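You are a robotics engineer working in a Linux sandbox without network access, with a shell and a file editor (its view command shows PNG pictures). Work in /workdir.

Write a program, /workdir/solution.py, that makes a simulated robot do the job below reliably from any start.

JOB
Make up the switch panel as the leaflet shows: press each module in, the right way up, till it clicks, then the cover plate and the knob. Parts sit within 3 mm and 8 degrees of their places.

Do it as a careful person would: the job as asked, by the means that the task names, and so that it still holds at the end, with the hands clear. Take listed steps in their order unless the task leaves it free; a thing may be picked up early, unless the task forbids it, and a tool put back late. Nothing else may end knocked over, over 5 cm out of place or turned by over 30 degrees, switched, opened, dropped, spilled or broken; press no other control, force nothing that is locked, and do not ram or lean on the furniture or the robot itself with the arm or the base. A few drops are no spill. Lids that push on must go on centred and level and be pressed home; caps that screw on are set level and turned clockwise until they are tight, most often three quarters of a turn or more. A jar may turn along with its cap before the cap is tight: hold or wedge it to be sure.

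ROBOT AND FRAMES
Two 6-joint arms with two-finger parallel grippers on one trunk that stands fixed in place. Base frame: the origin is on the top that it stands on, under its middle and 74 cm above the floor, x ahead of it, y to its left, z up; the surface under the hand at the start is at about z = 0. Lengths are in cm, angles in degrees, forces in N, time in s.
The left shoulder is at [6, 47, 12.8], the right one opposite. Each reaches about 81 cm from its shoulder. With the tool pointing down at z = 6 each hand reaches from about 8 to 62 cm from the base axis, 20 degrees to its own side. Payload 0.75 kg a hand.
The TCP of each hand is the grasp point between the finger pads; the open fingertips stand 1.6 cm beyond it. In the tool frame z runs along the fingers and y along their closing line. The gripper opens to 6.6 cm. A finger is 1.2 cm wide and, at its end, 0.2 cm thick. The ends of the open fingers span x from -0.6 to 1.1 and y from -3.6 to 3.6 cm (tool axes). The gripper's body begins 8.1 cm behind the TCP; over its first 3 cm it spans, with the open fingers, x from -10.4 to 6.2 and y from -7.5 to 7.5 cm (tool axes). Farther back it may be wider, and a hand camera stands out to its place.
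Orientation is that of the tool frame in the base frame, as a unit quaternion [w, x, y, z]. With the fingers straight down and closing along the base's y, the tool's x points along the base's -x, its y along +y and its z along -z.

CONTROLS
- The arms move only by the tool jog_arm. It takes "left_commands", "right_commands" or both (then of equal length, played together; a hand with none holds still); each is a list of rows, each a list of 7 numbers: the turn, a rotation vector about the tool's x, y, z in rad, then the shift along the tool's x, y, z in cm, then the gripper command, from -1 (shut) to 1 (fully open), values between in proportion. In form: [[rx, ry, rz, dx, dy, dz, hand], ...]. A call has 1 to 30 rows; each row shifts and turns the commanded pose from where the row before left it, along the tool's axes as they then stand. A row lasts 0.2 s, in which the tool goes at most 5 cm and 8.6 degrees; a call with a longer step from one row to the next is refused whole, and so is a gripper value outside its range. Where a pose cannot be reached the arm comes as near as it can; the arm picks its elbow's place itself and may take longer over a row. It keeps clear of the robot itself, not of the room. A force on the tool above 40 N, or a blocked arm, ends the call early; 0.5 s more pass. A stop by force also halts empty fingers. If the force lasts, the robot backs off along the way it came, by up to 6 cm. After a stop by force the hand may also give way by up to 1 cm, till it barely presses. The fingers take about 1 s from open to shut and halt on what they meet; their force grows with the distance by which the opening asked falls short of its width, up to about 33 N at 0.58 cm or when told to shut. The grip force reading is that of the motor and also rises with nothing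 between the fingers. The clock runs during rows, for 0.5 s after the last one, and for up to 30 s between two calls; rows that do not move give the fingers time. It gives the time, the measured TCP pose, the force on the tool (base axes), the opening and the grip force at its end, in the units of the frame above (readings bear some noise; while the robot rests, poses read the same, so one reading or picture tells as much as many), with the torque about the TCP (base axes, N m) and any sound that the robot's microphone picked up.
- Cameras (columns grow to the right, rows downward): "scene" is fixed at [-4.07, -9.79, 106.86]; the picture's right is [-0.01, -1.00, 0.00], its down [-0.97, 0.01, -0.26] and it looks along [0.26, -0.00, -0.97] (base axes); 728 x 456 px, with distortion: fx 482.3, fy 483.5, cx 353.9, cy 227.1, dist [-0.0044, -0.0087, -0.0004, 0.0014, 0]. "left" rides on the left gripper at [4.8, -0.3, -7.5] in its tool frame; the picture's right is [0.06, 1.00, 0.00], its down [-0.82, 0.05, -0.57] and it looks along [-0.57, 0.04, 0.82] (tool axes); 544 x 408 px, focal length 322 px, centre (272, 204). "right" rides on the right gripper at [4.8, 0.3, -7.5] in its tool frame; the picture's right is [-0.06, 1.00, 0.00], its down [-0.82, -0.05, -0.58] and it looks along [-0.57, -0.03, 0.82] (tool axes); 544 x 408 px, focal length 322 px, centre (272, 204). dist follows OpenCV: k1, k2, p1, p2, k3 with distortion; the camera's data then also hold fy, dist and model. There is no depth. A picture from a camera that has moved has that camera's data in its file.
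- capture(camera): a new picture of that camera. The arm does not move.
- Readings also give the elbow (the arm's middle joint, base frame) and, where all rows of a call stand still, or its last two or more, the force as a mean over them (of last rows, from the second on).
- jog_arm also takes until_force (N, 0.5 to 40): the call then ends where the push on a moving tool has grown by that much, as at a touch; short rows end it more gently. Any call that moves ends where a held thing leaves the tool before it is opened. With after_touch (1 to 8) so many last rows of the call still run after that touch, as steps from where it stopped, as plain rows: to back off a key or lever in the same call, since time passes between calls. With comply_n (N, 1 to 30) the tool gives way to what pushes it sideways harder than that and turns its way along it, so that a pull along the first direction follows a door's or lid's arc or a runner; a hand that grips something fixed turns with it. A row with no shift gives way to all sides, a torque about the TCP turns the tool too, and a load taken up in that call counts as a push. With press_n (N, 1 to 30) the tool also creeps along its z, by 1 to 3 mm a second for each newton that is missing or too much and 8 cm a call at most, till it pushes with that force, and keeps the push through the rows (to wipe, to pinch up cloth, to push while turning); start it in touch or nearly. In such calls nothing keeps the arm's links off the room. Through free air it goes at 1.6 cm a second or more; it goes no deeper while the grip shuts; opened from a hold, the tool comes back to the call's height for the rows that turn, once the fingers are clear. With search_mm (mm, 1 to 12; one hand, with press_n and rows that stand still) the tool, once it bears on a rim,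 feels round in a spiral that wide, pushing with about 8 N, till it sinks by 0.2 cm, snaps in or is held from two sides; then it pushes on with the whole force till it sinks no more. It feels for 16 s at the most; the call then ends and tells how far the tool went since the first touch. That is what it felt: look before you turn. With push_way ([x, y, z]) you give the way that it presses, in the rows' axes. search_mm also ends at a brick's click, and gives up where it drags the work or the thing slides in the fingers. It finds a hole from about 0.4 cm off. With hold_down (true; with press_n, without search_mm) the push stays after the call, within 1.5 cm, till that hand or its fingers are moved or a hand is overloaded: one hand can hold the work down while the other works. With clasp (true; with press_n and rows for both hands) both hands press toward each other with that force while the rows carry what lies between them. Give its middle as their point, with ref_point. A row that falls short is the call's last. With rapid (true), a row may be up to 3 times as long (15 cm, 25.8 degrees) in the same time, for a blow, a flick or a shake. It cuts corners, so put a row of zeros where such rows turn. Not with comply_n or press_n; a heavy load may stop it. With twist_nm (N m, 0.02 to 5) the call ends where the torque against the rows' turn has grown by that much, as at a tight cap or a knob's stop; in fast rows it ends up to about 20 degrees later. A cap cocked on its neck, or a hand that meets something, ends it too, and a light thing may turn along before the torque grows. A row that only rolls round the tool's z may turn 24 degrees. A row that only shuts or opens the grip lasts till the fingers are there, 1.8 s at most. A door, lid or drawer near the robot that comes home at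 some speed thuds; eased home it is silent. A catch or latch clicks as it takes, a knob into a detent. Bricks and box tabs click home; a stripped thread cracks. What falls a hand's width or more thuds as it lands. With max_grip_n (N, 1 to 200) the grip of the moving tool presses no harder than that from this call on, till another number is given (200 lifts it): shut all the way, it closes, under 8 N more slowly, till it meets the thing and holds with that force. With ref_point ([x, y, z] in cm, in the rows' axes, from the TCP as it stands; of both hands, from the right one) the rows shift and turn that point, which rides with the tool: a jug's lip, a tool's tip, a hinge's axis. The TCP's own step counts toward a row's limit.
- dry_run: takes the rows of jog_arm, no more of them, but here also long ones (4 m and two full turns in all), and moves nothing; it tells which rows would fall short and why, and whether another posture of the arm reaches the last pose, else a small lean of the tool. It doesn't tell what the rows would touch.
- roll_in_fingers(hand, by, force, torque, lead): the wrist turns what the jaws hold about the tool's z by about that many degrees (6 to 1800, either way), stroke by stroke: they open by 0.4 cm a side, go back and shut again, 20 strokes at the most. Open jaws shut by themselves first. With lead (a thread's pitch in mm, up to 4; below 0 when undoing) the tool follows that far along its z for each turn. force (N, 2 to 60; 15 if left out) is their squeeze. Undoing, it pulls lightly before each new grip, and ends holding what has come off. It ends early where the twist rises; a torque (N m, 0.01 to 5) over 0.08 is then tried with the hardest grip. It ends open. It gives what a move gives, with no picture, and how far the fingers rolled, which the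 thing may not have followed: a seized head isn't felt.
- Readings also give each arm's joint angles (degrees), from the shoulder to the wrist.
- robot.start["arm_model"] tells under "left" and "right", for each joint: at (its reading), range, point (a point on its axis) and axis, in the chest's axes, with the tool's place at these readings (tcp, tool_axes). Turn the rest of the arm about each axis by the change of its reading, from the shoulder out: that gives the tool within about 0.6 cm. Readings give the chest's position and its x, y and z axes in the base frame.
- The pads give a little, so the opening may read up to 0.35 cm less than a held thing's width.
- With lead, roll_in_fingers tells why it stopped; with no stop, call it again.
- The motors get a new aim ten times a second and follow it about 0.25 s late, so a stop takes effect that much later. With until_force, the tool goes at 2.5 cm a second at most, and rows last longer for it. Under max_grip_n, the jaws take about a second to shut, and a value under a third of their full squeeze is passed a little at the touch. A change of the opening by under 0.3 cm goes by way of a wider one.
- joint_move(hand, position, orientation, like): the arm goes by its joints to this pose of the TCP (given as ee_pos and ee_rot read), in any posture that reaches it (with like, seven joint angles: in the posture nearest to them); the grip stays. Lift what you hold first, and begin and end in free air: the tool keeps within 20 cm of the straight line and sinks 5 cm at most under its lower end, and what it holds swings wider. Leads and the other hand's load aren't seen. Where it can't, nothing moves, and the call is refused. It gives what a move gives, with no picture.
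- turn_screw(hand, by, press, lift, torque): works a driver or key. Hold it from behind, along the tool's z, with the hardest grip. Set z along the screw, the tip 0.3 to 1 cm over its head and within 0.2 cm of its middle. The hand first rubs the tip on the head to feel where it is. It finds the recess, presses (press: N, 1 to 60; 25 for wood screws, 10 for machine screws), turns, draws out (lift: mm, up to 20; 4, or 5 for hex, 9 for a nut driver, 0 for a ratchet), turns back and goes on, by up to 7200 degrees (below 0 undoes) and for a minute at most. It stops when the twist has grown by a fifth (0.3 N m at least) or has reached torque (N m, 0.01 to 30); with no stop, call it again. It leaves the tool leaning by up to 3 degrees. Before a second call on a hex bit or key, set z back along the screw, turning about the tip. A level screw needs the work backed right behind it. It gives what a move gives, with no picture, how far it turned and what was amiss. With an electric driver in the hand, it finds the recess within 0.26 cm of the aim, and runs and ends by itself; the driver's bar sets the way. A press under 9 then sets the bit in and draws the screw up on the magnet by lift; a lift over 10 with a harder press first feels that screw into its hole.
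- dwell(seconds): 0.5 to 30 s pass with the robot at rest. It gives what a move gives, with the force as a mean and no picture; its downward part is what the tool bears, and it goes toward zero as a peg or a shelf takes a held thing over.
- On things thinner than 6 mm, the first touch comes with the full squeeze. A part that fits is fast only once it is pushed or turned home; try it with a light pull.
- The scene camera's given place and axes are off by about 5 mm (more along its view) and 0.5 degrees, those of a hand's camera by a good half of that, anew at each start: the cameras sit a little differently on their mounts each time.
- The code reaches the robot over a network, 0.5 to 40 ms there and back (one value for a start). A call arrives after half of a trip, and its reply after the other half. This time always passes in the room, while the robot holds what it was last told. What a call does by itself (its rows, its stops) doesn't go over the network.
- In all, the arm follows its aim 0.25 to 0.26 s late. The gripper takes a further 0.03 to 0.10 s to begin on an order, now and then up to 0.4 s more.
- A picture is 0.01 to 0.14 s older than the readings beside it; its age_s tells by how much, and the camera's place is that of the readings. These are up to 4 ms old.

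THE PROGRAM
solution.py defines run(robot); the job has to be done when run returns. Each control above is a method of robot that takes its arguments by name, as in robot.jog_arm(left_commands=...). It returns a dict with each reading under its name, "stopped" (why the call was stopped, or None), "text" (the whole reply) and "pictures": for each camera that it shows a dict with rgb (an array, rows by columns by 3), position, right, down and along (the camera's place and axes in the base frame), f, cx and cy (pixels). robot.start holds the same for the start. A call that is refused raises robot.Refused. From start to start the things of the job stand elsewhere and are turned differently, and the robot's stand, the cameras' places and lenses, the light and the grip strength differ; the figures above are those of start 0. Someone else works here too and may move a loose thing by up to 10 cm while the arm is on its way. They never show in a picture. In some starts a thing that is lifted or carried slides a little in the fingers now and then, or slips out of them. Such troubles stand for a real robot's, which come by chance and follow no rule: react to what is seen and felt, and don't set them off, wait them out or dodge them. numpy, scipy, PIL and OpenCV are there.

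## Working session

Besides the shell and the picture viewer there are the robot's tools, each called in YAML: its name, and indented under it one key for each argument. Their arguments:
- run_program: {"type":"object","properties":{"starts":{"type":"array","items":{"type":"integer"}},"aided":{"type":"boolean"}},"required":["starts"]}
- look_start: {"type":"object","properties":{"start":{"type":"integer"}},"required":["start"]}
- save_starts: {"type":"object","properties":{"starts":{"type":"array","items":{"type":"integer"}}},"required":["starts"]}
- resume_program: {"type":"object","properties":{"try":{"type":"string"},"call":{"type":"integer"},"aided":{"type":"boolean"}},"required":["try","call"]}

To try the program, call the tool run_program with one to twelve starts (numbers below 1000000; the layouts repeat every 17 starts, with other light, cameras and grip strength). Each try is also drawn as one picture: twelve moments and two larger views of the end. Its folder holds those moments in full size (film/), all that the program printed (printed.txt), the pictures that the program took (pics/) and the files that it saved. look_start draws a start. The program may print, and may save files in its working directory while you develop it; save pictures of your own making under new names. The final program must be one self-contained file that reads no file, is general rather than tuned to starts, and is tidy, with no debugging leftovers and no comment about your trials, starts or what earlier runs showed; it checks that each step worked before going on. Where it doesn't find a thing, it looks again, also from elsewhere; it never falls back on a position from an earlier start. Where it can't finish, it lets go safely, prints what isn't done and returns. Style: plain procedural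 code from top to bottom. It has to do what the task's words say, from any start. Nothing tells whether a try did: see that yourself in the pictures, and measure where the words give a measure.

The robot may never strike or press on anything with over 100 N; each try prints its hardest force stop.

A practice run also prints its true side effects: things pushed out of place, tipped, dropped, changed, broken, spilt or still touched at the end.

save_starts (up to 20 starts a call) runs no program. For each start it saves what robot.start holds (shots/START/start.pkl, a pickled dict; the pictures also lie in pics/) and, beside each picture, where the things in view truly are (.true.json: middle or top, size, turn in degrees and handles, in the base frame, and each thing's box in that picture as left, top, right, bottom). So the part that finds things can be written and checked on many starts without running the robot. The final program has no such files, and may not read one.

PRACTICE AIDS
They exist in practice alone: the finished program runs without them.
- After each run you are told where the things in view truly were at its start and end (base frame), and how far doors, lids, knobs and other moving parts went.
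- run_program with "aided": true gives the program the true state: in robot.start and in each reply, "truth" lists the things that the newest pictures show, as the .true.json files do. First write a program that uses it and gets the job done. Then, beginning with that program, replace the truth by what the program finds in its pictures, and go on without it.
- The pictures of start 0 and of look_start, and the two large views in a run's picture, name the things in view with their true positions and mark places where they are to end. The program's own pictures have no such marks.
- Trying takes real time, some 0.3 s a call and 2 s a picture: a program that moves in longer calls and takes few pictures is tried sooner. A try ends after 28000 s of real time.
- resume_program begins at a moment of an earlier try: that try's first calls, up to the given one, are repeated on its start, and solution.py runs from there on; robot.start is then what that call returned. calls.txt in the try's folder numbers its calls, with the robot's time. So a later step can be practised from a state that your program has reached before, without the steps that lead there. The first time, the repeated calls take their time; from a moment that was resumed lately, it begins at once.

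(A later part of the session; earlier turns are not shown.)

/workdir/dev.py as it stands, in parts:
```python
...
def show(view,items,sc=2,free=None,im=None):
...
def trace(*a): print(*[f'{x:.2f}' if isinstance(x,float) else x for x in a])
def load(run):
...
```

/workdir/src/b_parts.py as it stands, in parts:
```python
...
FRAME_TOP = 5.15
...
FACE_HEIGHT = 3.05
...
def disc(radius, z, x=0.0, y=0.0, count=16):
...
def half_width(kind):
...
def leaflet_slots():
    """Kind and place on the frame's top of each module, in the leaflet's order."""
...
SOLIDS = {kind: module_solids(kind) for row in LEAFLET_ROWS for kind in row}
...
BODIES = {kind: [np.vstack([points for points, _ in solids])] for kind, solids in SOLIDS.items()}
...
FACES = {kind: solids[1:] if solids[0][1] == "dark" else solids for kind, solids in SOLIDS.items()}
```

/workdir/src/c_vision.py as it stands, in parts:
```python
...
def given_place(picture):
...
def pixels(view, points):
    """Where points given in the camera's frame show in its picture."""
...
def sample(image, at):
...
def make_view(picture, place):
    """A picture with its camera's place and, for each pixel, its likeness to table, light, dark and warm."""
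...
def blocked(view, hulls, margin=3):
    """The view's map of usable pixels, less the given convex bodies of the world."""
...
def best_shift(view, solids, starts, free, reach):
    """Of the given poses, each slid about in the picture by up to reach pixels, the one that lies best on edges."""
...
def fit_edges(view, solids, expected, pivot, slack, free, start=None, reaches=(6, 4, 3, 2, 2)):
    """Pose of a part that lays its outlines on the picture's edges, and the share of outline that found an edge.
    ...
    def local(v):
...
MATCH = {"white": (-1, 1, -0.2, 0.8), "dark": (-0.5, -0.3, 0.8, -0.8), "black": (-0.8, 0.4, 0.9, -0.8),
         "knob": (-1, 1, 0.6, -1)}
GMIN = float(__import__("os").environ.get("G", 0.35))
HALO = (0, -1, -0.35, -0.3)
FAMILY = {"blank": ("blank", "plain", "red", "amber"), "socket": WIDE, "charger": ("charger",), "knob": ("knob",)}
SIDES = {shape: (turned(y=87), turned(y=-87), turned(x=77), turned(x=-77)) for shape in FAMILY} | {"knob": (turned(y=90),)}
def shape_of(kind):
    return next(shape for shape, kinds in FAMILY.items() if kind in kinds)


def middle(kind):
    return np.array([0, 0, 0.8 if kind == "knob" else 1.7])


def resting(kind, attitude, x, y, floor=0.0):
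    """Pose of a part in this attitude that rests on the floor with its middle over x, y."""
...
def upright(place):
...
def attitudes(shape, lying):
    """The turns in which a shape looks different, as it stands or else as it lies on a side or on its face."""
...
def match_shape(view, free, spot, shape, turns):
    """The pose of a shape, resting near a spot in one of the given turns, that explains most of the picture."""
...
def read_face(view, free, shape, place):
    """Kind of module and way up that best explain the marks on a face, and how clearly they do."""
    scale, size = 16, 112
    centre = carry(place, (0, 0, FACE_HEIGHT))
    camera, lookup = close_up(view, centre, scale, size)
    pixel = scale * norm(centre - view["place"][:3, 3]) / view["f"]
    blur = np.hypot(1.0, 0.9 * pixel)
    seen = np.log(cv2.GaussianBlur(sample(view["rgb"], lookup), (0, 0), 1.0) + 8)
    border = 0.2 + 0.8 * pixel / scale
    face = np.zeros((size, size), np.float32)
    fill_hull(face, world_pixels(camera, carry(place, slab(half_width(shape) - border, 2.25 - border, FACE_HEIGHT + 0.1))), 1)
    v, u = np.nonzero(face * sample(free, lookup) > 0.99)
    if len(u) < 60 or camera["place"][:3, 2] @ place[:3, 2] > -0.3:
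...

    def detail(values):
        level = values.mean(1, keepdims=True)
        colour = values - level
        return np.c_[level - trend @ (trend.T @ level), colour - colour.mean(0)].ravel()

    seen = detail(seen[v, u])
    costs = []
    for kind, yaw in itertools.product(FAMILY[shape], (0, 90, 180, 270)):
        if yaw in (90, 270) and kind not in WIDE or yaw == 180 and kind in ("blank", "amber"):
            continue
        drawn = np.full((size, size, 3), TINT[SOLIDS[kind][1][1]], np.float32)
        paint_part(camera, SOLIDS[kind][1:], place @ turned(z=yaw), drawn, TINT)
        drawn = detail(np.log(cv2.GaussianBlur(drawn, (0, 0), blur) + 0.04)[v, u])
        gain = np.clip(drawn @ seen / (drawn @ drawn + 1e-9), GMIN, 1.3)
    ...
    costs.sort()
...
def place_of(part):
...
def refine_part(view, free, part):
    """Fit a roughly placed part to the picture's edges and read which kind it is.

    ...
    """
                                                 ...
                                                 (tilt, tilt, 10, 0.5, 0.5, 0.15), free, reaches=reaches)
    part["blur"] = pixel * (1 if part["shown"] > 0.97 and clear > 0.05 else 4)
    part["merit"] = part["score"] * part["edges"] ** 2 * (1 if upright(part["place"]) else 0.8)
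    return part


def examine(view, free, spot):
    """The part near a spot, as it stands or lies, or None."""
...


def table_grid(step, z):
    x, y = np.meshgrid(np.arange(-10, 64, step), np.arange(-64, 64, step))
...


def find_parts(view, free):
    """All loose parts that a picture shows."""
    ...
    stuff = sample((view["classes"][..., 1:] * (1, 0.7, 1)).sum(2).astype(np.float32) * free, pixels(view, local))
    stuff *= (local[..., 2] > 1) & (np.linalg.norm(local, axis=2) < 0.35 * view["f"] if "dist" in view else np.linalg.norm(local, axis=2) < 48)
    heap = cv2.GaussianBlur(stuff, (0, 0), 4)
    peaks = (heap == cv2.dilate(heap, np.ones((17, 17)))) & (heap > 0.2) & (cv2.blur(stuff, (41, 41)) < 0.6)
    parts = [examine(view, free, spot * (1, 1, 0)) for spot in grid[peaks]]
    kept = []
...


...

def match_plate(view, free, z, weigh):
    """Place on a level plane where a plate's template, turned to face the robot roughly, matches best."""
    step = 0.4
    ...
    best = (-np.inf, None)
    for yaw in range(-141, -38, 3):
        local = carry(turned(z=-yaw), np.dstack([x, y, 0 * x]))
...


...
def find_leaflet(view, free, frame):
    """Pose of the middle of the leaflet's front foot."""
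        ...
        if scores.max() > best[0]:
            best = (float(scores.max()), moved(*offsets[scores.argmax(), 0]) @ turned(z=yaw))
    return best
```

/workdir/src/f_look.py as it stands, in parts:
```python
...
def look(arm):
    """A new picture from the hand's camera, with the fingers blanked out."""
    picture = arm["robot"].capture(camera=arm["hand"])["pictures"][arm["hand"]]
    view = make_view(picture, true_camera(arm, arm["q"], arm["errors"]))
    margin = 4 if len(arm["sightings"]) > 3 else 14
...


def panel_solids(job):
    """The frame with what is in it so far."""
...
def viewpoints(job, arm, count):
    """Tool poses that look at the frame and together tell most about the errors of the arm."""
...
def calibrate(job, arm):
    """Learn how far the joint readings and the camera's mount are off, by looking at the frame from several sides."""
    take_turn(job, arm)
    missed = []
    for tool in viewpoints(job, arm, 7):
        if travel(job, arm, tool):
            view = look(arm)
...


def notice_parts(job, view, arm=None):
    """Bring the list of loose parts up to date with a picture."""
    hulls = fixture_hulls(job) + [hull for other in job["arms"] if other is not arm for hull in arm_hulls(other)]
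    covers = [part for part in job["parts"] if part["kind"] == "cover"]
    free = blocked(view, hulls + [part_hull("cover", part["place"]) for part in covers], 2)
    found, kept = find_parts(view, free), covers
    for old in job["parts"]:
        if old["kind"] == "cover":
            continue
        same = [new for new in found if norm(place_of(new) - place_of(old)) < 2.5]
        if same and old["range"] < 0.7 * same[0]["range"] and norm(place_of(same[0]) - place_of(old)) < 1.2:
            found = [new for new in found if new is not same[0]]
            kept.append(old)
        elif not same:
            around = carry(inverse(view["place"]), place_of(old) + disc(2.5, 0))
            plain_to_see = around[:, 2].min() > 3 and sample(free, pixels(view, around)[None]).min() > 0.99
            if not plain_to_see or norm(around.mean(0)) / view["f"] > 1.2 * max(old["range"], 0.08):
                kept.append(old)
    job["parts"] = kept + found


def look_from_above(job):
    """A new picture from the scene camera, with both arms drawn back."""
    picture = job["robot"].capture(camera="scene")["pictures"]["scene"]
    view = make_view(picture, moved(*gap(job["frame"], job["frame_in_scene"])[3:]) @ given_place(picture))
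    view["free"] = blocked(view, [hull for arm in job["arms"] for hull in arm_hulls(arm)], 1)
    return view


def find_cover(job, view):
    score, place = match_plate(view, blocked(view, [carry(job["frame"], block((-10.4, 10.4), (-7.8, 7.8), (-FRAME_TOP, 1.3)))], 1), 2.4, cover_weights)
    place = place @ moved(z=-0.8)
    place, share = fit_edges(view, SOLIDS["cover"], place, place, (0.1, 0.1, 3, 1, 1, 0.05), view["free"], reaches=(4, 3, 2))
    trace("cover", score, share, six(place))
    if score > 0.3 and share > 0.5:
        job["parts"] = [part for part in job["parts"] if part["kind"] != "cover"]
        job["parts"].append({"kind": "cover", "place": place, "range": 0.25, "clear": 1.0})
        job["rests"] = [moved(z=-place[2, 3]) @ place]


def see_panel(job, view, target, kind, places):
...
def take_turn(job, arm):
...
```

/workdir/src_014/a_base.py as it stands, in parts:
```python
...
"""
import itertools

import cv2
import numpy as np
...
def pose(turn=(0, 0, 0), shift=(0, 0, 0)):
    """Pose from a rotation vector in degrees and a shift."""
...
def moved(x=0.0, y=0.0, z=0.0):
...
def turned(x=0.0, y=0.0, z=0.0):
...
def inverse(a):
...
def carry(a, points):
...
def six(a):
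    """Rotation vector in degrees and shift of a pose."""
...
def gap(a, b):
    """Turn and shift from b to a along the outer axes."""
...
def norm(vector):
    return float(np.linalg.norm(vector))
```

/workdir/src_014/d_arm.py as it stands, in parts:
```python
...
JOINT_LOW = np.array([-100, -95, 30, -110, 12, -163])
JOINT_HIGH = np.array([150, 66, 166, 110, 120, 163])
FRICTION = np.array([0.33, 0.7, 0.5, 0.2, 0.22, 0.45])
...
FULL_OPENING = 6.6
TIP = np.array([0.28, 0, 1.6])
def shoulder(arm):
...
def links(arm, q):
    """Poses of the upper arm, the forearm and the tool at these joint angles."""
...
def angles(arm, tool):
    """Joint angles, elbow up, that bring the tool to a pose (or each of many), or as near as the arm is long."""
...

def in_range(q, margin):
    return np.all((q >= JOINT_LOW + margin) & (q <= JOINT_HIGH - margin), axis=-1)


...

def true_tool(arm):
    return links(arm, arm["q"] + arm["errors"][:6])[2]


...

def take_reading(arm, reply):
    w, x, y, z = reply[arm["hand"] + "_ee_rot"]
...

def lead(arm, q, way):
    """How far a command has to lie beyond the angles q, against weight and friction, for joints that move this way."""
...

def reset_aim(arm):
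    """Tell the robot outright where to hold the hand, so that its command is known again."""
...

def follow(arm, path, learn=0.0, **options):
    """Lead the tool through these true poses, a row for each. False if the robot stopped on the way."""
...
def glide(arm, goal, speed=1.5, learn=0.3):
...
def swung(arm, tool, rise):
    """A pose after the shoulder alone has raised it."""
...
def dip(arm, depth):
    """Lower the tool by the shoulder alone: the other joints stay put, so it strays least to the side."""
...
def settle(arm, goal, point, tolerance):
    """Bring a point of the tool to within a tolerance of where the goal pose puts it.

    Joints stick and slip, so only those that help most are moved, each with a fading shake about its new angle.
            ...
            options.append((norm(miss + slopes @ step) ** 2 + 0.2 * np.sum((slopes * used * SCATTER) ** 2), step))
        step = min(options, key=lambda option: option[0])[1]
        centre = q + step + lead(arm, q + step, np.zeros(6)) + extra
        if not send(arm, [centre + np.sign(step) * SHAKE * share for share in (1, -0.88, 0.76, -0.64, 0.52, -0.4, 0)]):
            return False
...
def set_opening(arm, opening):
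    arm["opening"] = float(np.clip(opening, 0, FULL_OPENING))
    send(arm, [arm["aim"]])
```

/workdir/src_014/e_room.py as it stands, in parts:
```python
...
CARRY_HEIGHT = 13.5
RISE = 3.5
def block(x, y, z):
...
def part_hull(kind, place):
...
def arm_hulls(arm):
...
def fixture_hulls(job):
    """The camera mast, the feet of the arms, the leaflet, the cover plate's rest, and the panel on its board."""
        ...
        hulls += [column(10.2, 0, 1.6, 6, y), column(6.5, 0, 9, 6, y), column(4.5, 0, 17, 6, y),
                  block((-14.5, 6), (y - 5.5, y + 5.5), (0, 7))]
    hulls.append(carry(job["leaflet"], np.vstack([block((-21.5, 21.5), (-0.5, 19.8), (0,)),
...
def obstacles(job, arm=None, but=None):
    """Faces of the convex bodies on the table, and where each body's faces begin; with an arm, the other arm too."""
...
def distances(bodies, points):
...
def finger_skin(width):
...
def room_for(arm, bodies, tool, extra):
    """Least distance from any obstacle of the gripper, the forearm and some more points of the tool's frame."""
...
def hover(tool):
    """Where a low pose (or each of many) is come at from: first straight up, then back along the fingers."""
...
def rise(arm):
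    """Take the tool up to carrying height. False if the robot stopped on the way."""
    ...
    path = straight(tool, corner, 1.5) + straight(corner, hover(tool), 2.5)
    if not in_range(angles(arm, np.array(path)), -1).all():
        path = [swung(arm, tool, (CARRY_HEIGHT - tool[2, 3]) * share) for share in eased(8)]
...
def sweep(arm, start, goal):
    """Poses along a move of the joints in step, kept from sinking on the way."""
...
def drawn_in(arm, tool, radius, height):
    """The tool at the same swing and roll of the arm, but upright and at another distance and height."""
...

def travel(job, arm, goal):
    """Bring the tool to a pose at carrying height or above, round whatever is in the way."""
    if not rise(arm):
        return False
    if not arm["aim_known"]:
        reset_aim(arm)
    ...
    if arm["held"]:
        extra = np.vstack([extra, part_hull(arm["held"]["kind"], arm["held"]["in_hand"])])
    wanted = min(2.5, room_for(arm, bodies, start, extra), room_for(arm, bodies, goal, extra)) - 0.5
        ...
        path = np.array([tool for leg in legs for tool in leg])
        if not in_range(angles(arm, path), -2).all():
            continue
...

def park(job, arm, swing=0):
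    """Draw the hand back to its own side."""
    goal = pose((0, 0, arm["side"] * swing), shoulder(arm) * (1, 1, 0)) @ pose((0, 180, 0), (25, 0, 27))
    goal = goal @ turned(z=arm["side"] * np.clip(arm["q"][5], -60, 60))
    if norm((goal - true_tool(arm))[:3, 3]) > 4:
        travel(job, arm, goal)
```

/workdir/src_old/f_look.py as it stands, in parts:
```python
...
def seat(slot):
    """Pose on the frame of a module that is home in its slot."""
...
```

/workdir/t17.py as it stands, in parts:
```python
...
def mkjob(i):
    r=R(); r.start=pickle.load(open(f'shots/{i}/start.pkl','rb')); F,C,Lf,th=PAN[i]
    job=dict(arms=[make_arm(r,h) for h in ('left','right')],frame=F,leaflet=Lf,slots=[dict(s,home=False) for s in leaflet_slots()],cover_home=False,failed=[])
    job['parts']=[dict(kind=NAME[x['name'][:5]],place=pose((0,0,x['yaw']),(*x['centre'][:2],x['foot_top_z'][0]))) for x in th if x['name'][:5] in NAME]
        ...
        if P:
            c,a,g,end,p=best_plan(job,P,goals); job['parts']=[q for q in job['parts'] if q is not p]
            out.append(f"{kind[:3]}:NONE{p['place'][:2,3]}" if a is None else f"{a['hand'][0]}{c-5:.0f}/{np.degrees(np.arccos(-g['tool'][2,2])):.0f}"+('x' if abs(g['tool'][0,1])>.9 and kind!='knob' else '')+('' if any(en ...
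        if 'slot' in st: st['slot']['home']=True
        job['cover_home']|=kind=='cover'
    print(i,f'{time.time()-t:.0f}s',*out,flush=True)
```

View /workdir/v/a.png

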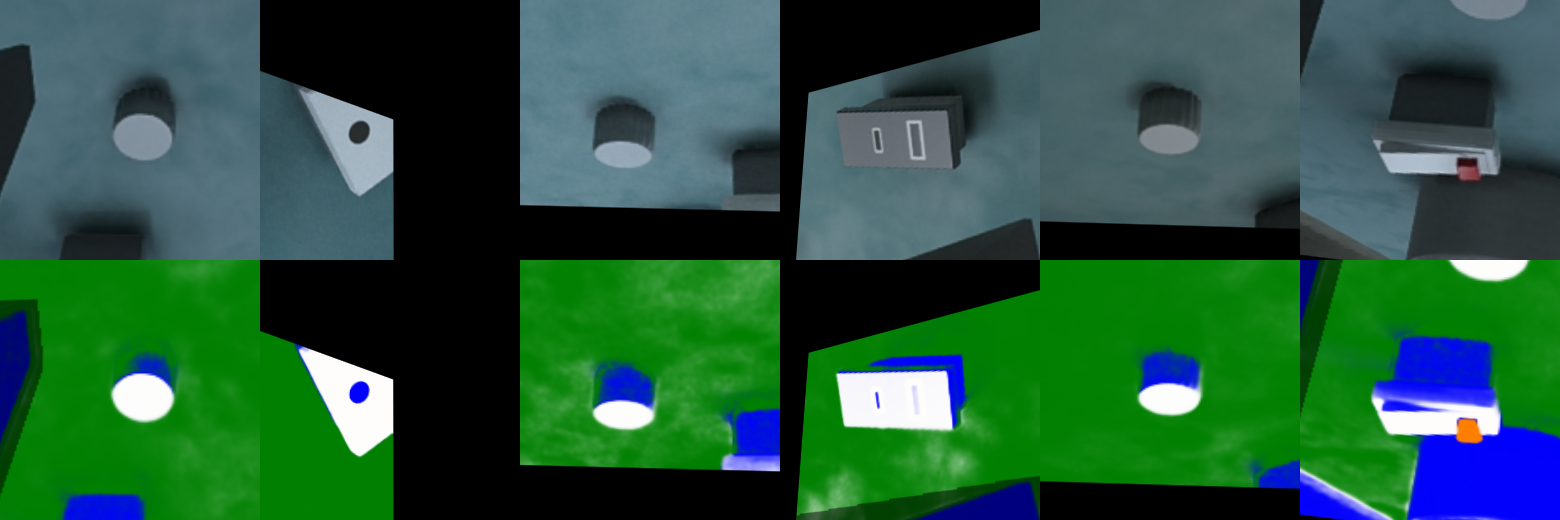

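```bash
cd /workdir && python3 - <<'E'
p='src/c_vision.py'; s=open(p).read()
s=s.replace('GMIN = float(__import__("os").environ.get("G", 0.35))\n','').replace('GMIN','0.35')
s=s.replace('"knob": (-1, 1, 0.6, -1)}','"knob": (-0.6, 1, 0.7, -1)}')
s=s.replace('''    for kind, yaw in itertools.product(FAMILY[shape], (0, 90, 180, 270)):
''','''    kinds = FAMILY["blank"] + FAMILY["charger"] if shape != "socket" and pixel < 0.1 * scale else FAMILY[shape]
    for kind, yaw in itertools.product(kinds, (0, 90, 180, 270)):
''')
s=s.replace('''    """Kind of module and way up that best explain the marks on a face, and how clearly they do."""''','''    """Kind of module and way up that best explain the marks on a face, and how clearly they do.

    Glare can make black look white, so from near only the marks tell the charger from the other narrow modules.
    """''')
a=s.index('def examine'); b=s.index('def table_grid')
s=s[:a]+'''def examine(view, free, spot, upset):
    """The part near a spot, or None. After an upset it may also lie on a side or on its face."""
    found = []
    for lying in (False, True):
        rough = [match_shape(view, free, spot, shape, attitudes(shape, lying)) for shape in FAMILY]
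        rough = [part for part in rough if part["match"] > 0.3 and part["shown"] > (0.9 if lying else 0.45)]
        found += [refine_part(view, free, part) for part in rough if part["score"] > 0.65 * max(p["score"] for p in rough)]
        best = max(found, key=lambda part: part["merit"], default=None)
        if not upset or best and (best["shown"] < 0.8 or best["edges"] > 0.85 and best["match"] > 0.6):
            break
    return best if best and best["edges"] > 0.6 else None


'''+s[b:]
s=s.replace('''    part["blur"] = pixel * (1 if part["shown"] > 0.97 and clear > 0.05 else 4)
''','''    part["blur"] = pixel * (1 if part["shown"] > 0.97 and clear > 0.05 else 3) * (1 if upright(part["place"]) else 1.5)
''')
s=s.replace('def find_parts(view, free):','def find_parts(view, free, upset):').replace('examine(view, free, spot * (1, 1, 0)) for','examine(view, free, spot * (1, 1, 0), upset) for')
s=s.replace('''    stuff *= (local[..., 2] > 1) & (np.linalg.norm(local, axis=2) < 0.35 * view["f"] if "dist" in view else np.linalg.norm(local, axis=2) < 48)
''','''    stuff *= (local[..., 2] > 1) & (np.linalg.norm(local, axis=2) < (170 if "dist" in view else 40))
''')
open(p,'w').write(s)

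p='src/d_arm.py'; s=open(p).read()
s=s.replace('JOINT_HIGH = np.array([150, 66, 166, 110, 120, 163])','JOINT_HIGH = np.array([150, 66, 160, 110, 120, 163])')
a=s.index('def in_range'); b=s.index('def true_tool')
s=s[:a]+'''def overrun(q):
    return np.maximum(JOINT_LOW - q, q - JOINT_HIGH)


def in_range(q, margin):
    return np.all(overrun(q) <= -margin, axis=-1)


def can_follow(arm, path, margin):
    """Whether these joint angles go at most a margin beyond their range, or beyond where they already are."""
    return bool(np.all(overrun(np.array(path)) <= np.maximum(0, overrun(arm["q"])) + margin))


def make_arm(robot, hand, sounds):
    """q holds the joint readings, aim their commands, errors the offsets of the joints and of the camera."""
    arm = {"robot": robot, "hand": hand, "side": 1 if hand == "right" else -1, "errors": np.zeros(12), "sightings": [],
           "q": np.array(robot.start["arm_model"][hand]["at"])[[0, 1, 3, 4, 5, 6]], "learned": np.zeros((2, 6)),
           "opening": FULL_OPENING, "width": robot.start[hand + "_width"], "held": None, "aim_known": False,
           "sounds": sounds}
    arm["aim"] = arm["q"].copy()
    arm["mount"] = inverse(links(arm, arm["q"])[2]) @ given_place(robot.start["pictures"][hand])
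    return arm


'''+s[b:]
a=s.index('def take_reading'); b=s.index('def lead')
s=s[:a]+'''def listen(sounds, reply):
    sounds += re.findall(r"\\w+", reply.get("heard") or "")
    return reply


def command(arm, control, **arguments):
    """Use a control that moves the arm and take its readings. False if it is refused, is stopped or falls short."""
    try:
        reply = listen(arm["sounds"], control(**arguments))
    except arm["robot"].Refused as refusal:
        trace("REFUSED", refusal)
        return False
    w, x, y, z = reply[arm["hand"] + "_ee_rot"]
    tool = pose(Rotation.from_quat([x, y, z, w]).as_rotvec(degrees=True), reply[arm["hand"] + "_ee_pos"])
    arm.update(q=angles(arm, tool), width=reply[arm["hand"] + "_width"])
    return not reply["stopped"] and not any("out of reach" in name for name in reply)


def row(start, end, opening):
    step = six(inverse(start) @ end)
    return [*np.radians(step[:3]).tolist(), *step[3:].tolist(), 2 * opening / FULL_OPENING - 1]


def send(arm, aims, **options):
    """Command these joint angles one after the other. False if they are out of range or the arm didn't follow."""
    if not can_follow(arm, aims, 4):
        trace("OUT OF RANGE", aims[-1])
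        return False
    tools = [links(arm, arm["aim"])[2]]
    for aim in aims:
        whole = six(inverse(tools[-1]) @ links(arm, aim)[2])
        count = int(max(norm(whole[:3]) / 8.4, norm(whole[3:]) / 4.9)) + 1
        tools += [tools[-1] @ pose(whole[:3] * share, whole[3:] * share) for share in np.arange(1, count + 1) / count]
    rows = [row(start, end, arm["opening"]) for start, end in zip(tools, tools[1:])]
    went = all(command(arm, arm["robot"].jog_arm, **{arm["hand"] + "_commands": rows[first:first + 30]}, **options)
               for first in range(0, len(rows), 30))
    if went and (options or max(abs(arm["q"] - aims[-1])) < 6):
        arm["aim"] = np.array(aims[-1])
        return True
    trace("DID NOT FOLLOW", went, arm["q"] - aims[-1])
    arm.update(aim=resting_aim(arm), aim_known=False)
    return False


'''+s[b:]
a=s.index('def reset_aim'); b=s.index('def follow')
s=s[:a]+'''def resting_aim(arm):
    return arm["q"] + lead(arm, arm["q"], np.zeros(6))


def reset_aim(arm):
    """Tell the robot outright where to hold the hand, so that its command is known again."""
    aim = resting_aim(arm)
    tool = links(arm, aim)[2]
    x, y, z, w = Rotation.from_matrix(tool[:3, :3]).as_quat().tolist()
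    if command(arm, arm["robot"].joint_move, hand=arm["hand"], position=tool[:3, 3].tolist(), orientation=[w, x, y, z],
               like=np.insert(aim, 2, 0).tolist()):
        arm.update(aim=aim, aim_known=True)


'''+s[b:]
s=s.replace('''    """Bring a point of the tool to within a tolerance of where the goal pose puts it.
''','''    """Bring a point of the tool to within a tolerance of where the goal pose puts it. False if the robot stopped.
''')
s=s.replace('''        step = min(options, key=lambda option: option[0])[1]
''','''        step = min(options, key=lambda option: option[0])[1]
        step *= min(1, 3 / max(abs(step)))
''')
s=s.replace('''    send(arm, [arm["aim"]])
''','''    return send(arm, [arm["aim"]])
''')
open(p,'w').write(s)
p='src/a_base.py'; s=open(p).read()
s=s.replace('import itertools\n','import itertools\nimport re\n')
open(p,'w').write(s)

p='src/e_room.py'; s=open(p).read()
s=s.replace('block((-14.5, 6), (y - 5.5, y + 5.5), (0, 7))]','block((-14.5, 6), (y - 5.5, y + 5.5), (0, 7))]')
s=s.replace('if not in_range(angles(arm, np.array(path)), -1).all():','if not can_follow(arm, angles(arm, np.array(path)), 1):')
s=s.replace('''def travel(job, arm, goal):
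    """Bring the tool to a pose at carrying height or above, round whatever is in the way."""
    if not rise(arm):
        return False
''','''def travel(job, arm, goal, opening=None):
    """Bring the tool to a pose at carrying height or above, round whatever is in the way. False if it isn't there."""
    if not rise(arm):
        return False
    if opening is not None:
        arm["opening"] = min(opening, FULL_OPENING)
''')
s=s.replace('if not in_range(angles(arm, path), -2).all():','if not can_follow(arm, angles(arm, path), 2):')
s=s.replace('''part_hull(arm["held"]["kind"], arm["held"]["in_hand"])])''','''part_hull(arm["held"]["kind"], arm["held"]["in_hand"])])''')
a=s.index('def park')
s=s[:a]+'''def park(job, arm, swing=0):
    """Draw the hand back to its own side. False if it isn't there."""
    goal = pose((0, 0, arm["side"] * swing), shoulder(arm) * (1, 1, 0)) @ pose((0, 180, 0), (25, 0, 27))
    goal = goal @ turned(z=arm["side"] * np.clip(arm["q"][5], -60, 60))
    return any(norm((goal - true_tool(arm))[:3, 3]) < 4 or travel(job, arm, goal) for _ in range(3))


def go_to(job, arm, goal, opening=None):
    """Travel to a pose once the other arm is out of the way."""
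    return all(park(job, other) for other in job["arms"] if other is not arm) and travel(job, arm, goal, opening)
'''
open(p,'w').write(s)
E
python3 - <<'E'
import os; os.chdir('/workdir')
exec(open('dev.py').read())
class R: pass
for i in range(17):
    r=R(); r.start=pickle.load(open(f'shots/{i}/start.pkl','rb'))
    for h in ('left','right'):
        arm=make_arm(r,h,[]); s=true_tool(arm); near=drawn_in(arm,s,25,27); q=angles(arm,np.array(sweep(arm,s,near)))
        if overrun(q).max()>-5 or s[2,3]<20: print(i,h,arm['q'],overrun(q).max(0),s[:3,3],can_follow(arm,q,2))
E
```

```text
1 right [ 56.09  46.72  15.07   0.06 119.63  55.48] [ -93.91  -21.93   11.46 -109.94   -1.24 -107.52] [34.94 -3.92 23.19] True
7 right [ 63.84  43.24  21.79   0.11 116.23  63.28] [ -86.16  -25.71    4.45 -109.9    -4.64  -99.72] [28.75 -0.6  23.21] True
16 right [ 63.93  44.83  18.71   0.14 117.66  63.34] [ -86.07  -24.2     7.39 -109.87   -3.27  -99.66] [28.74 -0.41 23.22] True
```

```bash
cd /workdir && python3 - <<'E'
p='src/c_vision.py'; s=open(p).read()
s=s.replace('''def match_plate(view, free, z, weigh):
    """Place on a level plane where a plate's template, turned to face the robot roughly, matches best."""''','''def match_plate(view, free, z, weigh, yaws):
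    """Score and pose on a level plane where a plate's template matches best."""''').replace('for yaw in range(-141, -38, 3):','for yaw in yaws:')
s=s.replace('''def table_grid(step, z):''','''def track(view, part, reach):
    """A known part with its pose fitted to a new picture, or None if it doesn't show near there."""
    kind, centre = part["kind"], moved(*place_of(part))
    tilt = 0.3 if part["place"][2, 2] > 0.999 else 4
    starts = [centre @ pose((0, 0, yaw), (0, 0, z)) @ inverse(centre) @ part["place"]
              for yaw in (-4, -2, 0, 2, 4) for z in ((-1.6, 0, 1.6) if kind == "cover" else (0,))]
    start = best_shift(view, SOLIDS[kind], starts, view["free"], reach)
    place, share = fit_edges(view, SOLIDS[kind], start, centre, (tilt, tilt, 0.01 if kind == "knob" else 3, 0.3, 0.3, 0.2),
                             view["free"], reaches=(8, 6, 4, 3, 2))
    trace("track", kind, share, gap(place, part["place"]))
    return dict(part, place=place) if share > 0.55 else None


def table_grid(step, z):''')
s=s.replace('''    part["blur"] = pixel''','''    part["blur"] = pixel''')
open(p,'w').write(s)

p='src/f_look.py'; s=open(p).read()
s=s.replace('''    picture = arm["robot"].capture(camera=arm["hand"])["pictures"][arm["hand"]]
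''','''    picture = listen(arm["sounds"], arm["robot"].capture(camera=arm["hand"]))["pictures"][arm["hand"]]
''')
s=s.replace('''    take_turn(job, arm)
    missed = []
    for tool in viewpoints(job, arm, 7):
        if travel(job, arm, tool):''','''    missed = []
    for tool in viewpoints(job, arm, 7):
        if go_to(job, arm, tool):''')
s=s[:s.index('def notice_parts')]+'''def notice_parts(job, view, arm=None):
    """Bring the list of loose parts up to date with a picture."""
    hulls = fixture_hulls(job) + [hull for other in job["arms"] if other is not arm for hull in arm_hulls(other)]
    kept = [part for part in job["parts"] if part["kind"] == "cover"]
    hulls += [part_hull("cover", part["place"]) for part in kept]
    if arm and arm["held"]:
        hulls.append(part_hull(arm["held"]["kind"], true_tool(arm) @ arm["held"]["in_hand"]))
    free = blocked(view, hulls, 2)
    found = find_parts(view, free, job["upset"])
    for old in [part for part in job["parts"] if part["kind"] != "cover"]:
        new = min(found, key=lambda part: norm(place_of(part) - place_of(old)), default=None)
        apart = norm(place_of(new) - place_of(old)) if new else np.inf
        if apart < 2.5:
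            if old["blur"] < 0.7 * new["blur"] and (apart < 1.2 or new["shown"] < 0.97):
                found = without(found, new)
                kept.append(old)
        else:
            around = carry(inverse(view["place"]), place_of(old) + disc(2.5, 0))
            plain_to_see = around[:, 2].min() > 3 and sample(free, pixels(view, around)[None]).min() > 0.99
            if not plain_to_see or norm(around.mean(0)) / view["f"] > (0.4 if arm is None else 0.09):
                kept.append(old)
    job["parts"] = kept + found


def look_from_above(job):
    """A new picture from the scene camera, with the arms blanked out."""
    picture = listen(job["sounds"], job["robot"].capture(camera="scene"))["pictures"]["scene"]
    view = make_view(picture, moved(*gap(job["frame"], job["frame_in_scene"])[3:]) @ given_place(picture))
    view["free"] = blocked(view, [hull for arm in job["arms"] for hull in arm_hulls(arm)], 1)
    return view


def find_cover(job, view):
    """Bring the place of the loose cover plate up to date with a picture from above. At first it lies on a rest."""
    panel = carry(job["frame"], block((-10.4, 10.4), (-7.8, 7.8), (-FRAME_TOP, 1.3)))
    score, place = match_plate(view, blocked(view, [panel], 1), 2.4, cover_weights, range(-180, 0, 3))
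    place = place @ moved(z=-0.8)
    place, share = fit_edges(view, SOLIDS["cover"], place, place, (0.1, 0.1, 3, 1, 1, 0.05), view["free"], reaches=(4, 3, 2))
    trace("cover", score, share, six(place))
    if score > 0.3 and share > 0.6:
        job["rests"] = job["rests"] or [moved(z=-place[2, 3]) @ place]
        if norm((place - job["rests"][0])[:2, 3]) > 9:
            place[2, 3] = 0
        job["parts"] = [part for part in job["parts"] if part["kind"] != "cover"]
        job["parts"].append({"kind": "cover", "place": place, "blur": 0.25})


def survey(job, swing=0):
    """Draw both arms aside and note all loose parts that show from above."""
    for arm in job["arms"]:
        park(job, arm, swing)
    view = look_from_above(job)
    if not job["cover_home"]:
        find_cover(job, view)
    notice_parts(job, view)
    trace("parts", [(part["kind"], *part["place"][:2, 3].round().tolist()) for part in job["parts"]])


def see_panel(job, view, target, kind, places):
    """Where a target on the frame shows in a picture, past a part at any of these places; None if it doesn't."""
    free = blocked(view, [np.vstack([carry(place, body) for place in places]) for body in BODIES[kind]], 4)
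    solids, near = panel_solids(job), job["frame"] @ moved(*target[:2, 3])
    start = best_shift(view, solids, [job["frame"]], free, 12)
    frame, share = fit_edges(view, solids, job["frame"], near, (0.3, 0.3, 0.5, 0.3, 0.3, 0.2), free, start)
    trace("panel", share, gap(frame @ inverse(job["frame"]) @ near, near))
    return frame @ target if share > 0.4 else None


def see_held(arm, view, sunk=False):
    """Bring the pose of the held part in the fingers up to date. False if it doesn't show there.

    It is sought where it was first seen, and only if it doesn't fit there as it may have slid or turned since.
    """
    held, tool = arm["held"], true_tool(arm)
    solids, pivot = (FACES if sunk else SOLIDS)[held["kind"]], tool @ moved(TIP[0], 0, 0.8)
    first = "first_seen" not in held
    expected = tool @ held["in_hand" if first else "first_seen"]
    slack, reaches = ((0.5, 0.3, 0.5, 0.2, 0.15, 0.2), (7, 5, 3, 2, 2)) if first else ((0.3, 0.3, 0.3, 0.03, 0.03, 0.03), (3, 2, 2))
    place, share = fit_edges(view, solids, expected, pivot, slack, view["free"], reaches=reaches)
    if share < (0.55 if sunk else 0.8):
        fits = []
        for pitch in range(-70, 71, 10):
            starts = [pivot @ pose((0, pitch, 0), (0, 0, z)) @ inverse(pivot) @ expected for z in (-0.4, 0, 0.4, 0.9)]
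            start = best_shift(view, solids, starts, view["free"], 28)
            fits.append(fit_edges(view, solids, start, pivot, (1, 3, 1, 0.4, 0.15, 0.4), view["free"], reaches=(8, 6, 4, 3, 2, 2)))
        other, better = max(fits, key=lambda fit: fit[1] - norm(gap(fit[0], expected)[:3]) / 600)
        trace("slid?", share, better, six(inverse(pivot) @ other @ inverse(expected) @ pivot))
        if better > max(share + 0.1, 0.65):
            place, share, first = other, better, True
    trace("held", share, six(inverse(pivot) @ place @ inverse(expected) @ pivot))
    held["in_hand"] = inverse(tool) @ place
    if first:
        held["first_seen"] = held["in_hand"]
    return share > 0.35


def look_at(job, spot):
    """Note the loose parts round a spot with the hand's camera that has the best view of it. Gives the picture, or None."""
    bodies, options = obstacles(job), []
    for arm, tilt, roll in itertools.product(job["arms"], (0, 20, 40), range(-135, 136, 45)):
        x, y, _ = spot - shoulder(arm)
        tool = turned(z=np.degrees(np.arctan2(y, x))) @ turned(y=180 - tilt) @ turned(z=roll)
        ray = carry(tool, (-0.35, 0, 0.94))
        tool[:3, 3] = spot - 24 * ray - carry(tool, arm["mount"][:3, 3])
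        if tool[2, 3] > CARRY_HEIGHT and in_range(angles(arm, tool), 5) and room_for(arm, bodies, tool, finger_skin(FULL_OPENING)) > 2:
            options.append((ray[2] + np.hypot(x, y) / 100 + abs(roll) / 2000, arm, tool))
    for _, arm, tool in sorted(options, key=lambda option: option[0])[:3]:
        if go_to(job, arm, tool, FULL_OPENING):
            view = look(arm)
            notice_parts(job, view, arm)
            return view
    return None


def look_further(job, kind):
    """Take the next look for a part of this kind. False once all have been taken.

    The first is from above; then come near looks at the parts that may have been mistaken, looks from above
    with the arms elsewhere, and near looks all over the table.
    """
    job["upset"] |= len(job["looked"]) > 0
    doubtful = sorted((part for part in job["parts"] if part["blur"] > 0.1 and kind != "cover"),
                      key=lambda part: (part["kind"] != kind, shape_of(part["kind"]) != shape_of(kind)))
    grid = [np.array([x, y * (-1) ** line, 1.5]) for line, x in enumerate((-6, 8, 22, 36, 50)) for y in range(-56, 57, 14)]
    for where in [0] + [place_of(part) for part in doubtful] + [45, -45] + grid * (kind != "cover"):
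        if not any(np.shape(where) == np.shape(other) and norm(where - other) < 3 for other in job["looked"]):
            trace("LOOK FURTHER", kind, where)
            job["looked"].append(where)
            if np.shape(where):
                look_at(job, where)
            else:
                survey(job, where)
            return True
    return False
'''
open(p,'w').write(s)
p='src/a_base.py'; s=open(p).read()
s=s.replace('''    return float(np.linalg.norm(vector))
''','''    return float(np.linalg.norm(vector))


def without(items, item):
    return [other for other in items if other is not item]
''')
open(p,'w').write(s)
p='src/c_vision.py'; s=open(p).read()
s=s.replace('''    return next(shape for shape, kinds in FAMILY.items() if kind in kinds)''','''    return next((shape for shape, kinds in FAMILY.items() if kind in kinds), kind)''')
s=s.replace('''    return np.array([0, 0, 0.8 if kind == "knob" else 1.7])''','''    return np.array([0, 0, {"knob": 0.8, "cover": 0.4}.get(kind, 1.7)])''')
open(p,'w').write(s)
E
cat > src/g_plan.py <<'E'

# ---------------------------------------------------------------- choosing a hand, a grip and a way

MOVE_COST = 5.0
NEAR_FOOT = 21.0


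def grip(level, yaw, lean, depth, width, cost=0.0, aside=0.0):
    """A way to hold a part. The fingers close along its y, turned by yaw, and reach by depth past a level of it."""
    tool = turned(z=yaw) @ moved(aside, 0, level) @ turned(y=180 + lean) @ moved(*-TIP + (0, 0, depth))
    return {"tool": tool, "width": width, "cost": cost + abs(aside)}


def grips(part):
    """All ways to hold a part. A module that is turned to face the camera hides its body, which costs a little."""
    kind = part["kind"]
    if kind == "cover":
        return [grip(0.62, yaw, lean, 0.32, 2.7) for yaw in (0, 180) for lean in range(-24, 25, 8)]
    if kind == "knob":
        return [grip(0.8, yaw, lean, 0.5, 2.36) for yaw in range(0, 360, 30) for lean in range(-180, 180, 15)]
    found, across = [], 2 * half_width(kind) - 0.05
    near_foot = np.hypot(part["place"][0, 3] - 6, abs(part["place"][1, 3]) - 47) < 16
    for yaw in (0, 180, 90, 270):
        plate, body, length, cost = (across, across - 0.2, 4.5, 2.5) if yaw % 180 else (4.5, 3.6, across, 0.0)
        for lean in range(-56, 57, 8):
            hiding = 0.04 * max(0, lean)
            found += [grip(2.62, yaw, lean, depth, plate, cost + hiding + 1.4 - depth) for depth in (1.4, 0.8, 0.4)]
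            found += [grip(2.62, yaw, lean, 0.6, plate, cost + hiding + 1, share * length)
                      for share in (-0.3, -0.15, 0.15, 0.3) if near_foot]
        if not upright(part["place"]):
            found += [grip(2.62, yaw, side * lean, 0.6, plate, cost + 1) for lean in range(64, 105, 8) for side in (-1, 1)]
            found += [grip(0.9, yaw, lean, 0.8, body, cost) for lean in range(124, 237, 8)]
    return found


def strain(arm, tools):
    """How awkward each pose is for the arm, with the way down to it; infinite where it can't be taken."""
    low, high = angles(arm, tools), angles(arm, hover(tools))
    tilt = np.degrees(np.arccos(np.clip(-tools[..., 2, 2], -1, 1)))
    corners = np.array([(-10.4, 0, -8.1, 1), (6.8, 0, -6.6, 1), (-0.2, 0, 1.6, 1), (0.75, 0, 1.6, 1)])
    over_table = np.all(tools[..., 2, :] @ corners.T > (0.8, 0.8, -0.05, -0.05), axis=-1)
    from_foot = np.linalg.norm((tools[..., :3, 3] - 5 * tools[..., :3, 2] - shoulder(arm))[..., :2], axis=-1)
    from_foot -= 4 * abs(np.sin(np.radians(low[..., 5])))
    cost = ((tilt / 17) ** 2 + np.maximum(0, 55 - np.minimum(low, high)[..., 2]) / 10 + 6 * abs(tools[..., 2, 1])
            + np.maximum(0, abs(low[..., 5]) - 120) / 40 + np.maximum(0, 35 - low[..., 4]) / 10
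            + 2.5 * np.maximum(0, 14.5 - from_foot))
    errors = arm["errors"][:6]
    usable = in_range(low - errors, 2) & in_range(high - errors, 2) & over_table & (tilt < 58) & (abs(tools[..., 2, 1]) < 0.5)
    return np.where(usable, cost, np.inf)


def allowed(arm, tool, opening):
    """Whether the robot, which keeps well clear of its own foot, would take the hand to this pose with a little to spare."""
    outward = (tool[:3, 3] - shoulder(arm)) * (1, 1, 0)
    if norm(outward) > NEAR_FOOT:
        return True
    path = sweep(arm, true_tool(arm), hover(tool))[::-4][::-1] + [moved(*outward * -0.3 / norm(outward)) @ tool]
    aims = [q + lead(arm, q, np.zeros(6)) for q in angles(arm, np.array(path)) - arm["errors"][:6]]
    tools = [links(arm, aim)[2] for aim in [arm["aim"]] + aims]
    rows = [row(start, end, min(opening, FULL_OPENING)) for start, end in zip(tools, tools[1:])]
    try:
        text = arm["robot"].dry_run(**{arm["hand"] + "_commands": rows})["text"]
    except arm["robot"].Refused:
        return True
    return str(len(rows)) not in re.findall(r"\d+", text.split("(")[0])


def crowding(job, arm, bodies, tool, opening):
    """How near to other things the hand comes there and on the way down; infinite if it touches.

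    Poses like those that have failed before cost more.
    """
    skin = finger_skin(opening)
    tips = min(distances(bodies, carry(at, skin)).min() for at in (tool, moved(z=RISE / 2) @ tool))
    room = min(room_for(arm, bodies, at, skin[skin[:, 2] < -3]) for at in (tool, moved(z=RISE) @ tool, hover(tool)))
    if min(tips, room) < 0.05 or not allowed(arm, tool, opening):
        return np.inf
    failures = sum(norm(gap(tool, other)[3:]) < 2.5 and norm(gap(tool, other)[:3]) < 20 for other in job["failed"])
    return 8 * max(0, 0.4 - tips) + 2 * max(0, 1.5 - room) + 3 * failures


def free_places(bodies, kind, turns):
    """Poses on clear spots of the table, as near to both arms as may be."""
    spots = block(np.arange(4, 50, 2), np.arange(-36, 37, 2), (0,))
    room = distances(bodies, spots + (0, 0, 1))
    far = np.hypot(spots[:, 0] - 6, abs(spots[:, 1]) + 47) - 1.5 * np.minimum(room, 10)
    chosen = []
    for spot in spots[np.argsort(far)][room[np.argsort(far)] > 4.6]:
        if len(chosen) < 10 and all(norm(spot - other) > 6 for other in chosen):
            chosen.append(spot)
    rests = [resting(kind, turned(z=yaw) @ turn, 0, 0) for yaw in range(0, 360, 30) for turn in turns]
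    return [moved(*spot) @ rest for spot in chosen for rest in rests]


def plan(job, part, goals, holder, by_stages, limit):
    """The first move in the cheapest chain that brings a part to one of the goals; None if all cost over a limit.

    Without goals it is to stand upright anywhere on the table. By stages, it may be put down on the way,
    to be taken by the other hand or in another grip. Room for the hand is checked only for chains that look best.
    """
    kind, bodies = part["kind"], obstacles(job, but=part)
    ends = goals or free_places(bodies, kind, [np.eye(4)])
    turns = [np.eye(4)] if goals else SIDES.get(shape_of(kind), [])
    places = np.array(ends + (free_places(bodies, kind, turns) if by_stages else []) + [part["place"]])
    options = grips(part)
    tools = places @ np.array([option["tool"] for option in options])[:, None]
    hands = [(arm, option) for arm in job["arms"] for option in options]
    costs = np.vstack([strain(arm, tools) for arm in job["arms"]]) + [[option["cost"] / 2] for _, option in hands]
    checked = set()
    if holder:
        hands.append((holder, {"tool": inverse(part["in_hand"]), "width": part["width"]}))
        costs[:, -1] = np.inf
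        costs = np.vstack([costs, np.r_[strain(holder, places[:-1] @ hands[-1][1]["tool"]), 0]])
        checked.add((len(hands) - 1, len(places) - 1))
    leans = np.array([option["tool"][2, 2] for _, option in hands])
    costs[leans > -np.cos(np.radians(36)), :len(goals)] = np.inf
    while ends:
        left = np.where(np.arange(len(places)) < len(ends), 0, np.inf)
        for _ in range(4 if by_stages else 1):
            onward = costs[:, :-1] + left[:-1]
            totals = costs + onward.min(1)[:, None] + MOVE_COST
            left[len(ends):] = totals.min(0)[len(ends):]
        if left[-1] >= limit:
            break
        chain, at = [], len(places) - 1
        while at >= len(ends):
            hand = int(totals[:, at].argmin())
            chain += [(hand, at), (hand, int(onward[hand].argmin()))]
            at = chain[-1][1]
        if checked.issuperset(chain):
            hand, end = chain[1]
            return {"cost": left[-1], "part": part, "arm": hands[hand][0], "grip": hands[hand][1], "end": places[end],
                    "goal": end if end < len(goals) else None}
        for hand, at in set(chain) - checked:
            arm, option = hands[hand]
            play = 0.6 if at < len(goals) or kind == "cover" else 1.4
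            costs[hand, at] += crowding(job, arm, bodies, places[at] @ option["tool"], option["width"] + play)
        checked.update(chain)
    return None


def best_plan(job, parts, goals, holder=None):
    """The cheapest plan for any of these parts, or None."""
    best = None
    for by_stages, part in itertools.product((False, True), parts):
        limit = best["cost"] if best else 80
        if not by_stages or limit > 2 * MOVE_COST + 1 and part["kind"] != "cover":
            best = plan(job, part, goals, holder, by_stages, limit) or best
    return best


def press_pose(job, spot, opening):
    """The arm, and the pose of its tool, that can best press on a spot with the fingertips; None and None if none can."""
    bodies, options = obstacles(job), []
    for arm in job["arms"]:
        now, (x, y, _) = true_tool(arm), spot - shoulder(arm)
        tools = np.array([now] + [turned(z=np.degrees(np.arctan2(y, x))) @ turned(y=180 - tilt) @ turned(z=roll)
                                  for tilt in range(0, 41, 8) for roll in range(-150, 151, 15)])
        tools[:, :3, 3] = spot + (0, 0, 1) - tools[:, :3, :3] @ TIP
        options += [(cost + norm(gap(tool, now)[:3]) / 50 + norm(gap(tool, now)[3:]) / 15, arm, tool)
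                    for cost, tool in zip(strain(arm, tools), tools) if cost < np.inf]
    options.sort(key=lambda option: option[0])
    return next(((arm, tool) for _, arm, tool in options if crowding(job, arm, bodies, tool, opening) < 4), (None, None))
E
cat > src/h_job.py <<'E'

# ---------------------------------------------------------------- picking up and putting down

ROUGH = np.array([1.5, 1.5, 1.5, 0.12, 0.12, 0.2])


def still_holds(job, arm):
    """False once the part has left the fingers; where that happened is noted."""
    held = arm["held"]
    if held and arm["width"] < held["width"] - 0.9:
        trace("LOST", held["kind"], arm["width"], carry(true_tool(arm), TIP))
        job["lost"], arm["held"] = {"kind": held["kind"], "place": true_tool(arm) @ held["in_hand"]}, None
    return bool(arm["held"])


def agrees(part, planned):
    """Whether a part is as planned. If it looks the same in several turns, it is given the one nearest to the plan."""
    kind = part["kind"] if upright(part["place"]) else shape_of(part["kind"])
    step = {"knob": 5, "blank": 180, "amber": 180, "cover": 180}.get(kind, 360)
    if not upright(part["place"]):
        step = {"knob": 5, "socket": 90}.get(kind, 180)
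    part["place"] = min((part["place"] @ turned(z=turn) for turn in range(0, 360, step)),
                        key=lambda place: norm(gap(place, planned["place"])[:3]))
    same = kind == (planned["kind"] if upright(part["place"]) else shape_of(planned["kind"]))
    return same and norm(gap(part["place"], planned["place"])[:3]) < 15


def find_again(job, arm, planned, near):
    """The planned part as the hand's camera now shows it, or None if it isn't there like that."""
    view = look(arm)
    if not near:
        notice_parts(job, view, arm)
    old = next((part for part in job["parts"] if norm(place_of(part) - place_of(planned)) < 2.5), planned)
    part = track(view, old, 12 if near else 30)
    job["parts"] = without(job["parts"], old)
    if part is None:
        if near:
            notice_parts(job, view, arm)
        return None
    if near and part["kind"] not in ("cover", "knob") and upright(part["place"]):
        kind, place, clear = read_face(view, view["free"], shape_of(part["kind"]), part["place"])
        trace("face", kind, clear)
        if clear > 0.05:
            part.update(kind=kind, place=place, blur=0.03)
    job["parts"].append(part)
    return part if agrees(part, planned) else None


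def pick(job, arm, planned, grip):
    """Take hold of a part and lift it. False if the hand can't get there or the fingers miss it.

    If the part turns out to lie otherwise than planned, it is only noted as it is.
    """
    opening = grip["width"] + 1.4
    if not go_to(job, arm, hover(planned["place"] @ grip["tool"]), opening):
        return False
    part = find_again(job, arm, planned, False)
    if not part:
        return True
    tool = part["place"] @ grip["tool"]
    play = 0.6 if part["kind"] == "cover" else 1.4
    if strain(arm, tool) + crowding(job, arm, obstacles(job, but=part), tool, grip["width"] + play) == np.inf:
        return norm(gap(part["place"], planned["place"])[3:]) > 0.3
    if not glide(arm, moved(z=RISE) @ tool, 2.0):
        return False
    part = find_again(job, arm, part, True)
    if not part:
        return True
    tool = part["place"] @ grip["tool"]
    if settle(arm, moved(z=RISE) @ tool, TIP, 2 * ROUGH) and glide(arm, tool, 1.0):
        settle(arm, tool, TIP, ROUGH * (1, 1, 1, 1, 1, 0.5))
    miss = carry(inverse(tool) @ true_tool(arm), TIP) - TIP
    trace("grasp", miss)
    if max(abs(miss) / (0.5, 0.5, 0.35)) > 1:
        return False
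    set_opening(arm, 0)
    trace("width", arm["width"], grip["width"])
    if not -0.6 < arm["width"] - grip["width"] < 0.2:
        set_opening(arm, opening)
        part["blur"] = 1.0
        return False
    in_hand = inverse(true_tool(arm)) @ part["place"]
    in_hand[:3, :3], in_hand[1, 3] = inverse(grip["tool"])[:3, :3], 0
    arm["held"] = dict(part, in_hand=in_hand, width=grip["width"], known=upright(part["place"]))
    job["parts"], job["looked"] = without(job["parts"], part), []
    if rise(arm) and still_holds(job, arm):
        see_held(arm, look(arm))
    return True


def let_go(arm, play):
    set_opening(arm, arm["held"]["width"] + play)
    arm["held"] = None


def put_down(job, arm, place):
    """Put the held part on the table. False if the hand can't get there."""
    held = arm["held"]
    planned = place @ inverse(held["in_hand"])
    if not go_to(job, arm, hover(planned)):
        return False
    view = look(arm)
    see_held(arm, view)
    notice_parts(job, view, arm)
    tool = place @ inverse(held["in_hand"])
    if norm(gap(tool, planned)[:3]) > 8 or any(norm(place_of(part) - place[:3, 3]) < 5 for part in job["parts"]):
        return True
    if not (glide(arm, moved(z=RISE) @ tool, 2.0) and glide(arm, moved(z=0.6) @ tool, 1.0)):
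        return False
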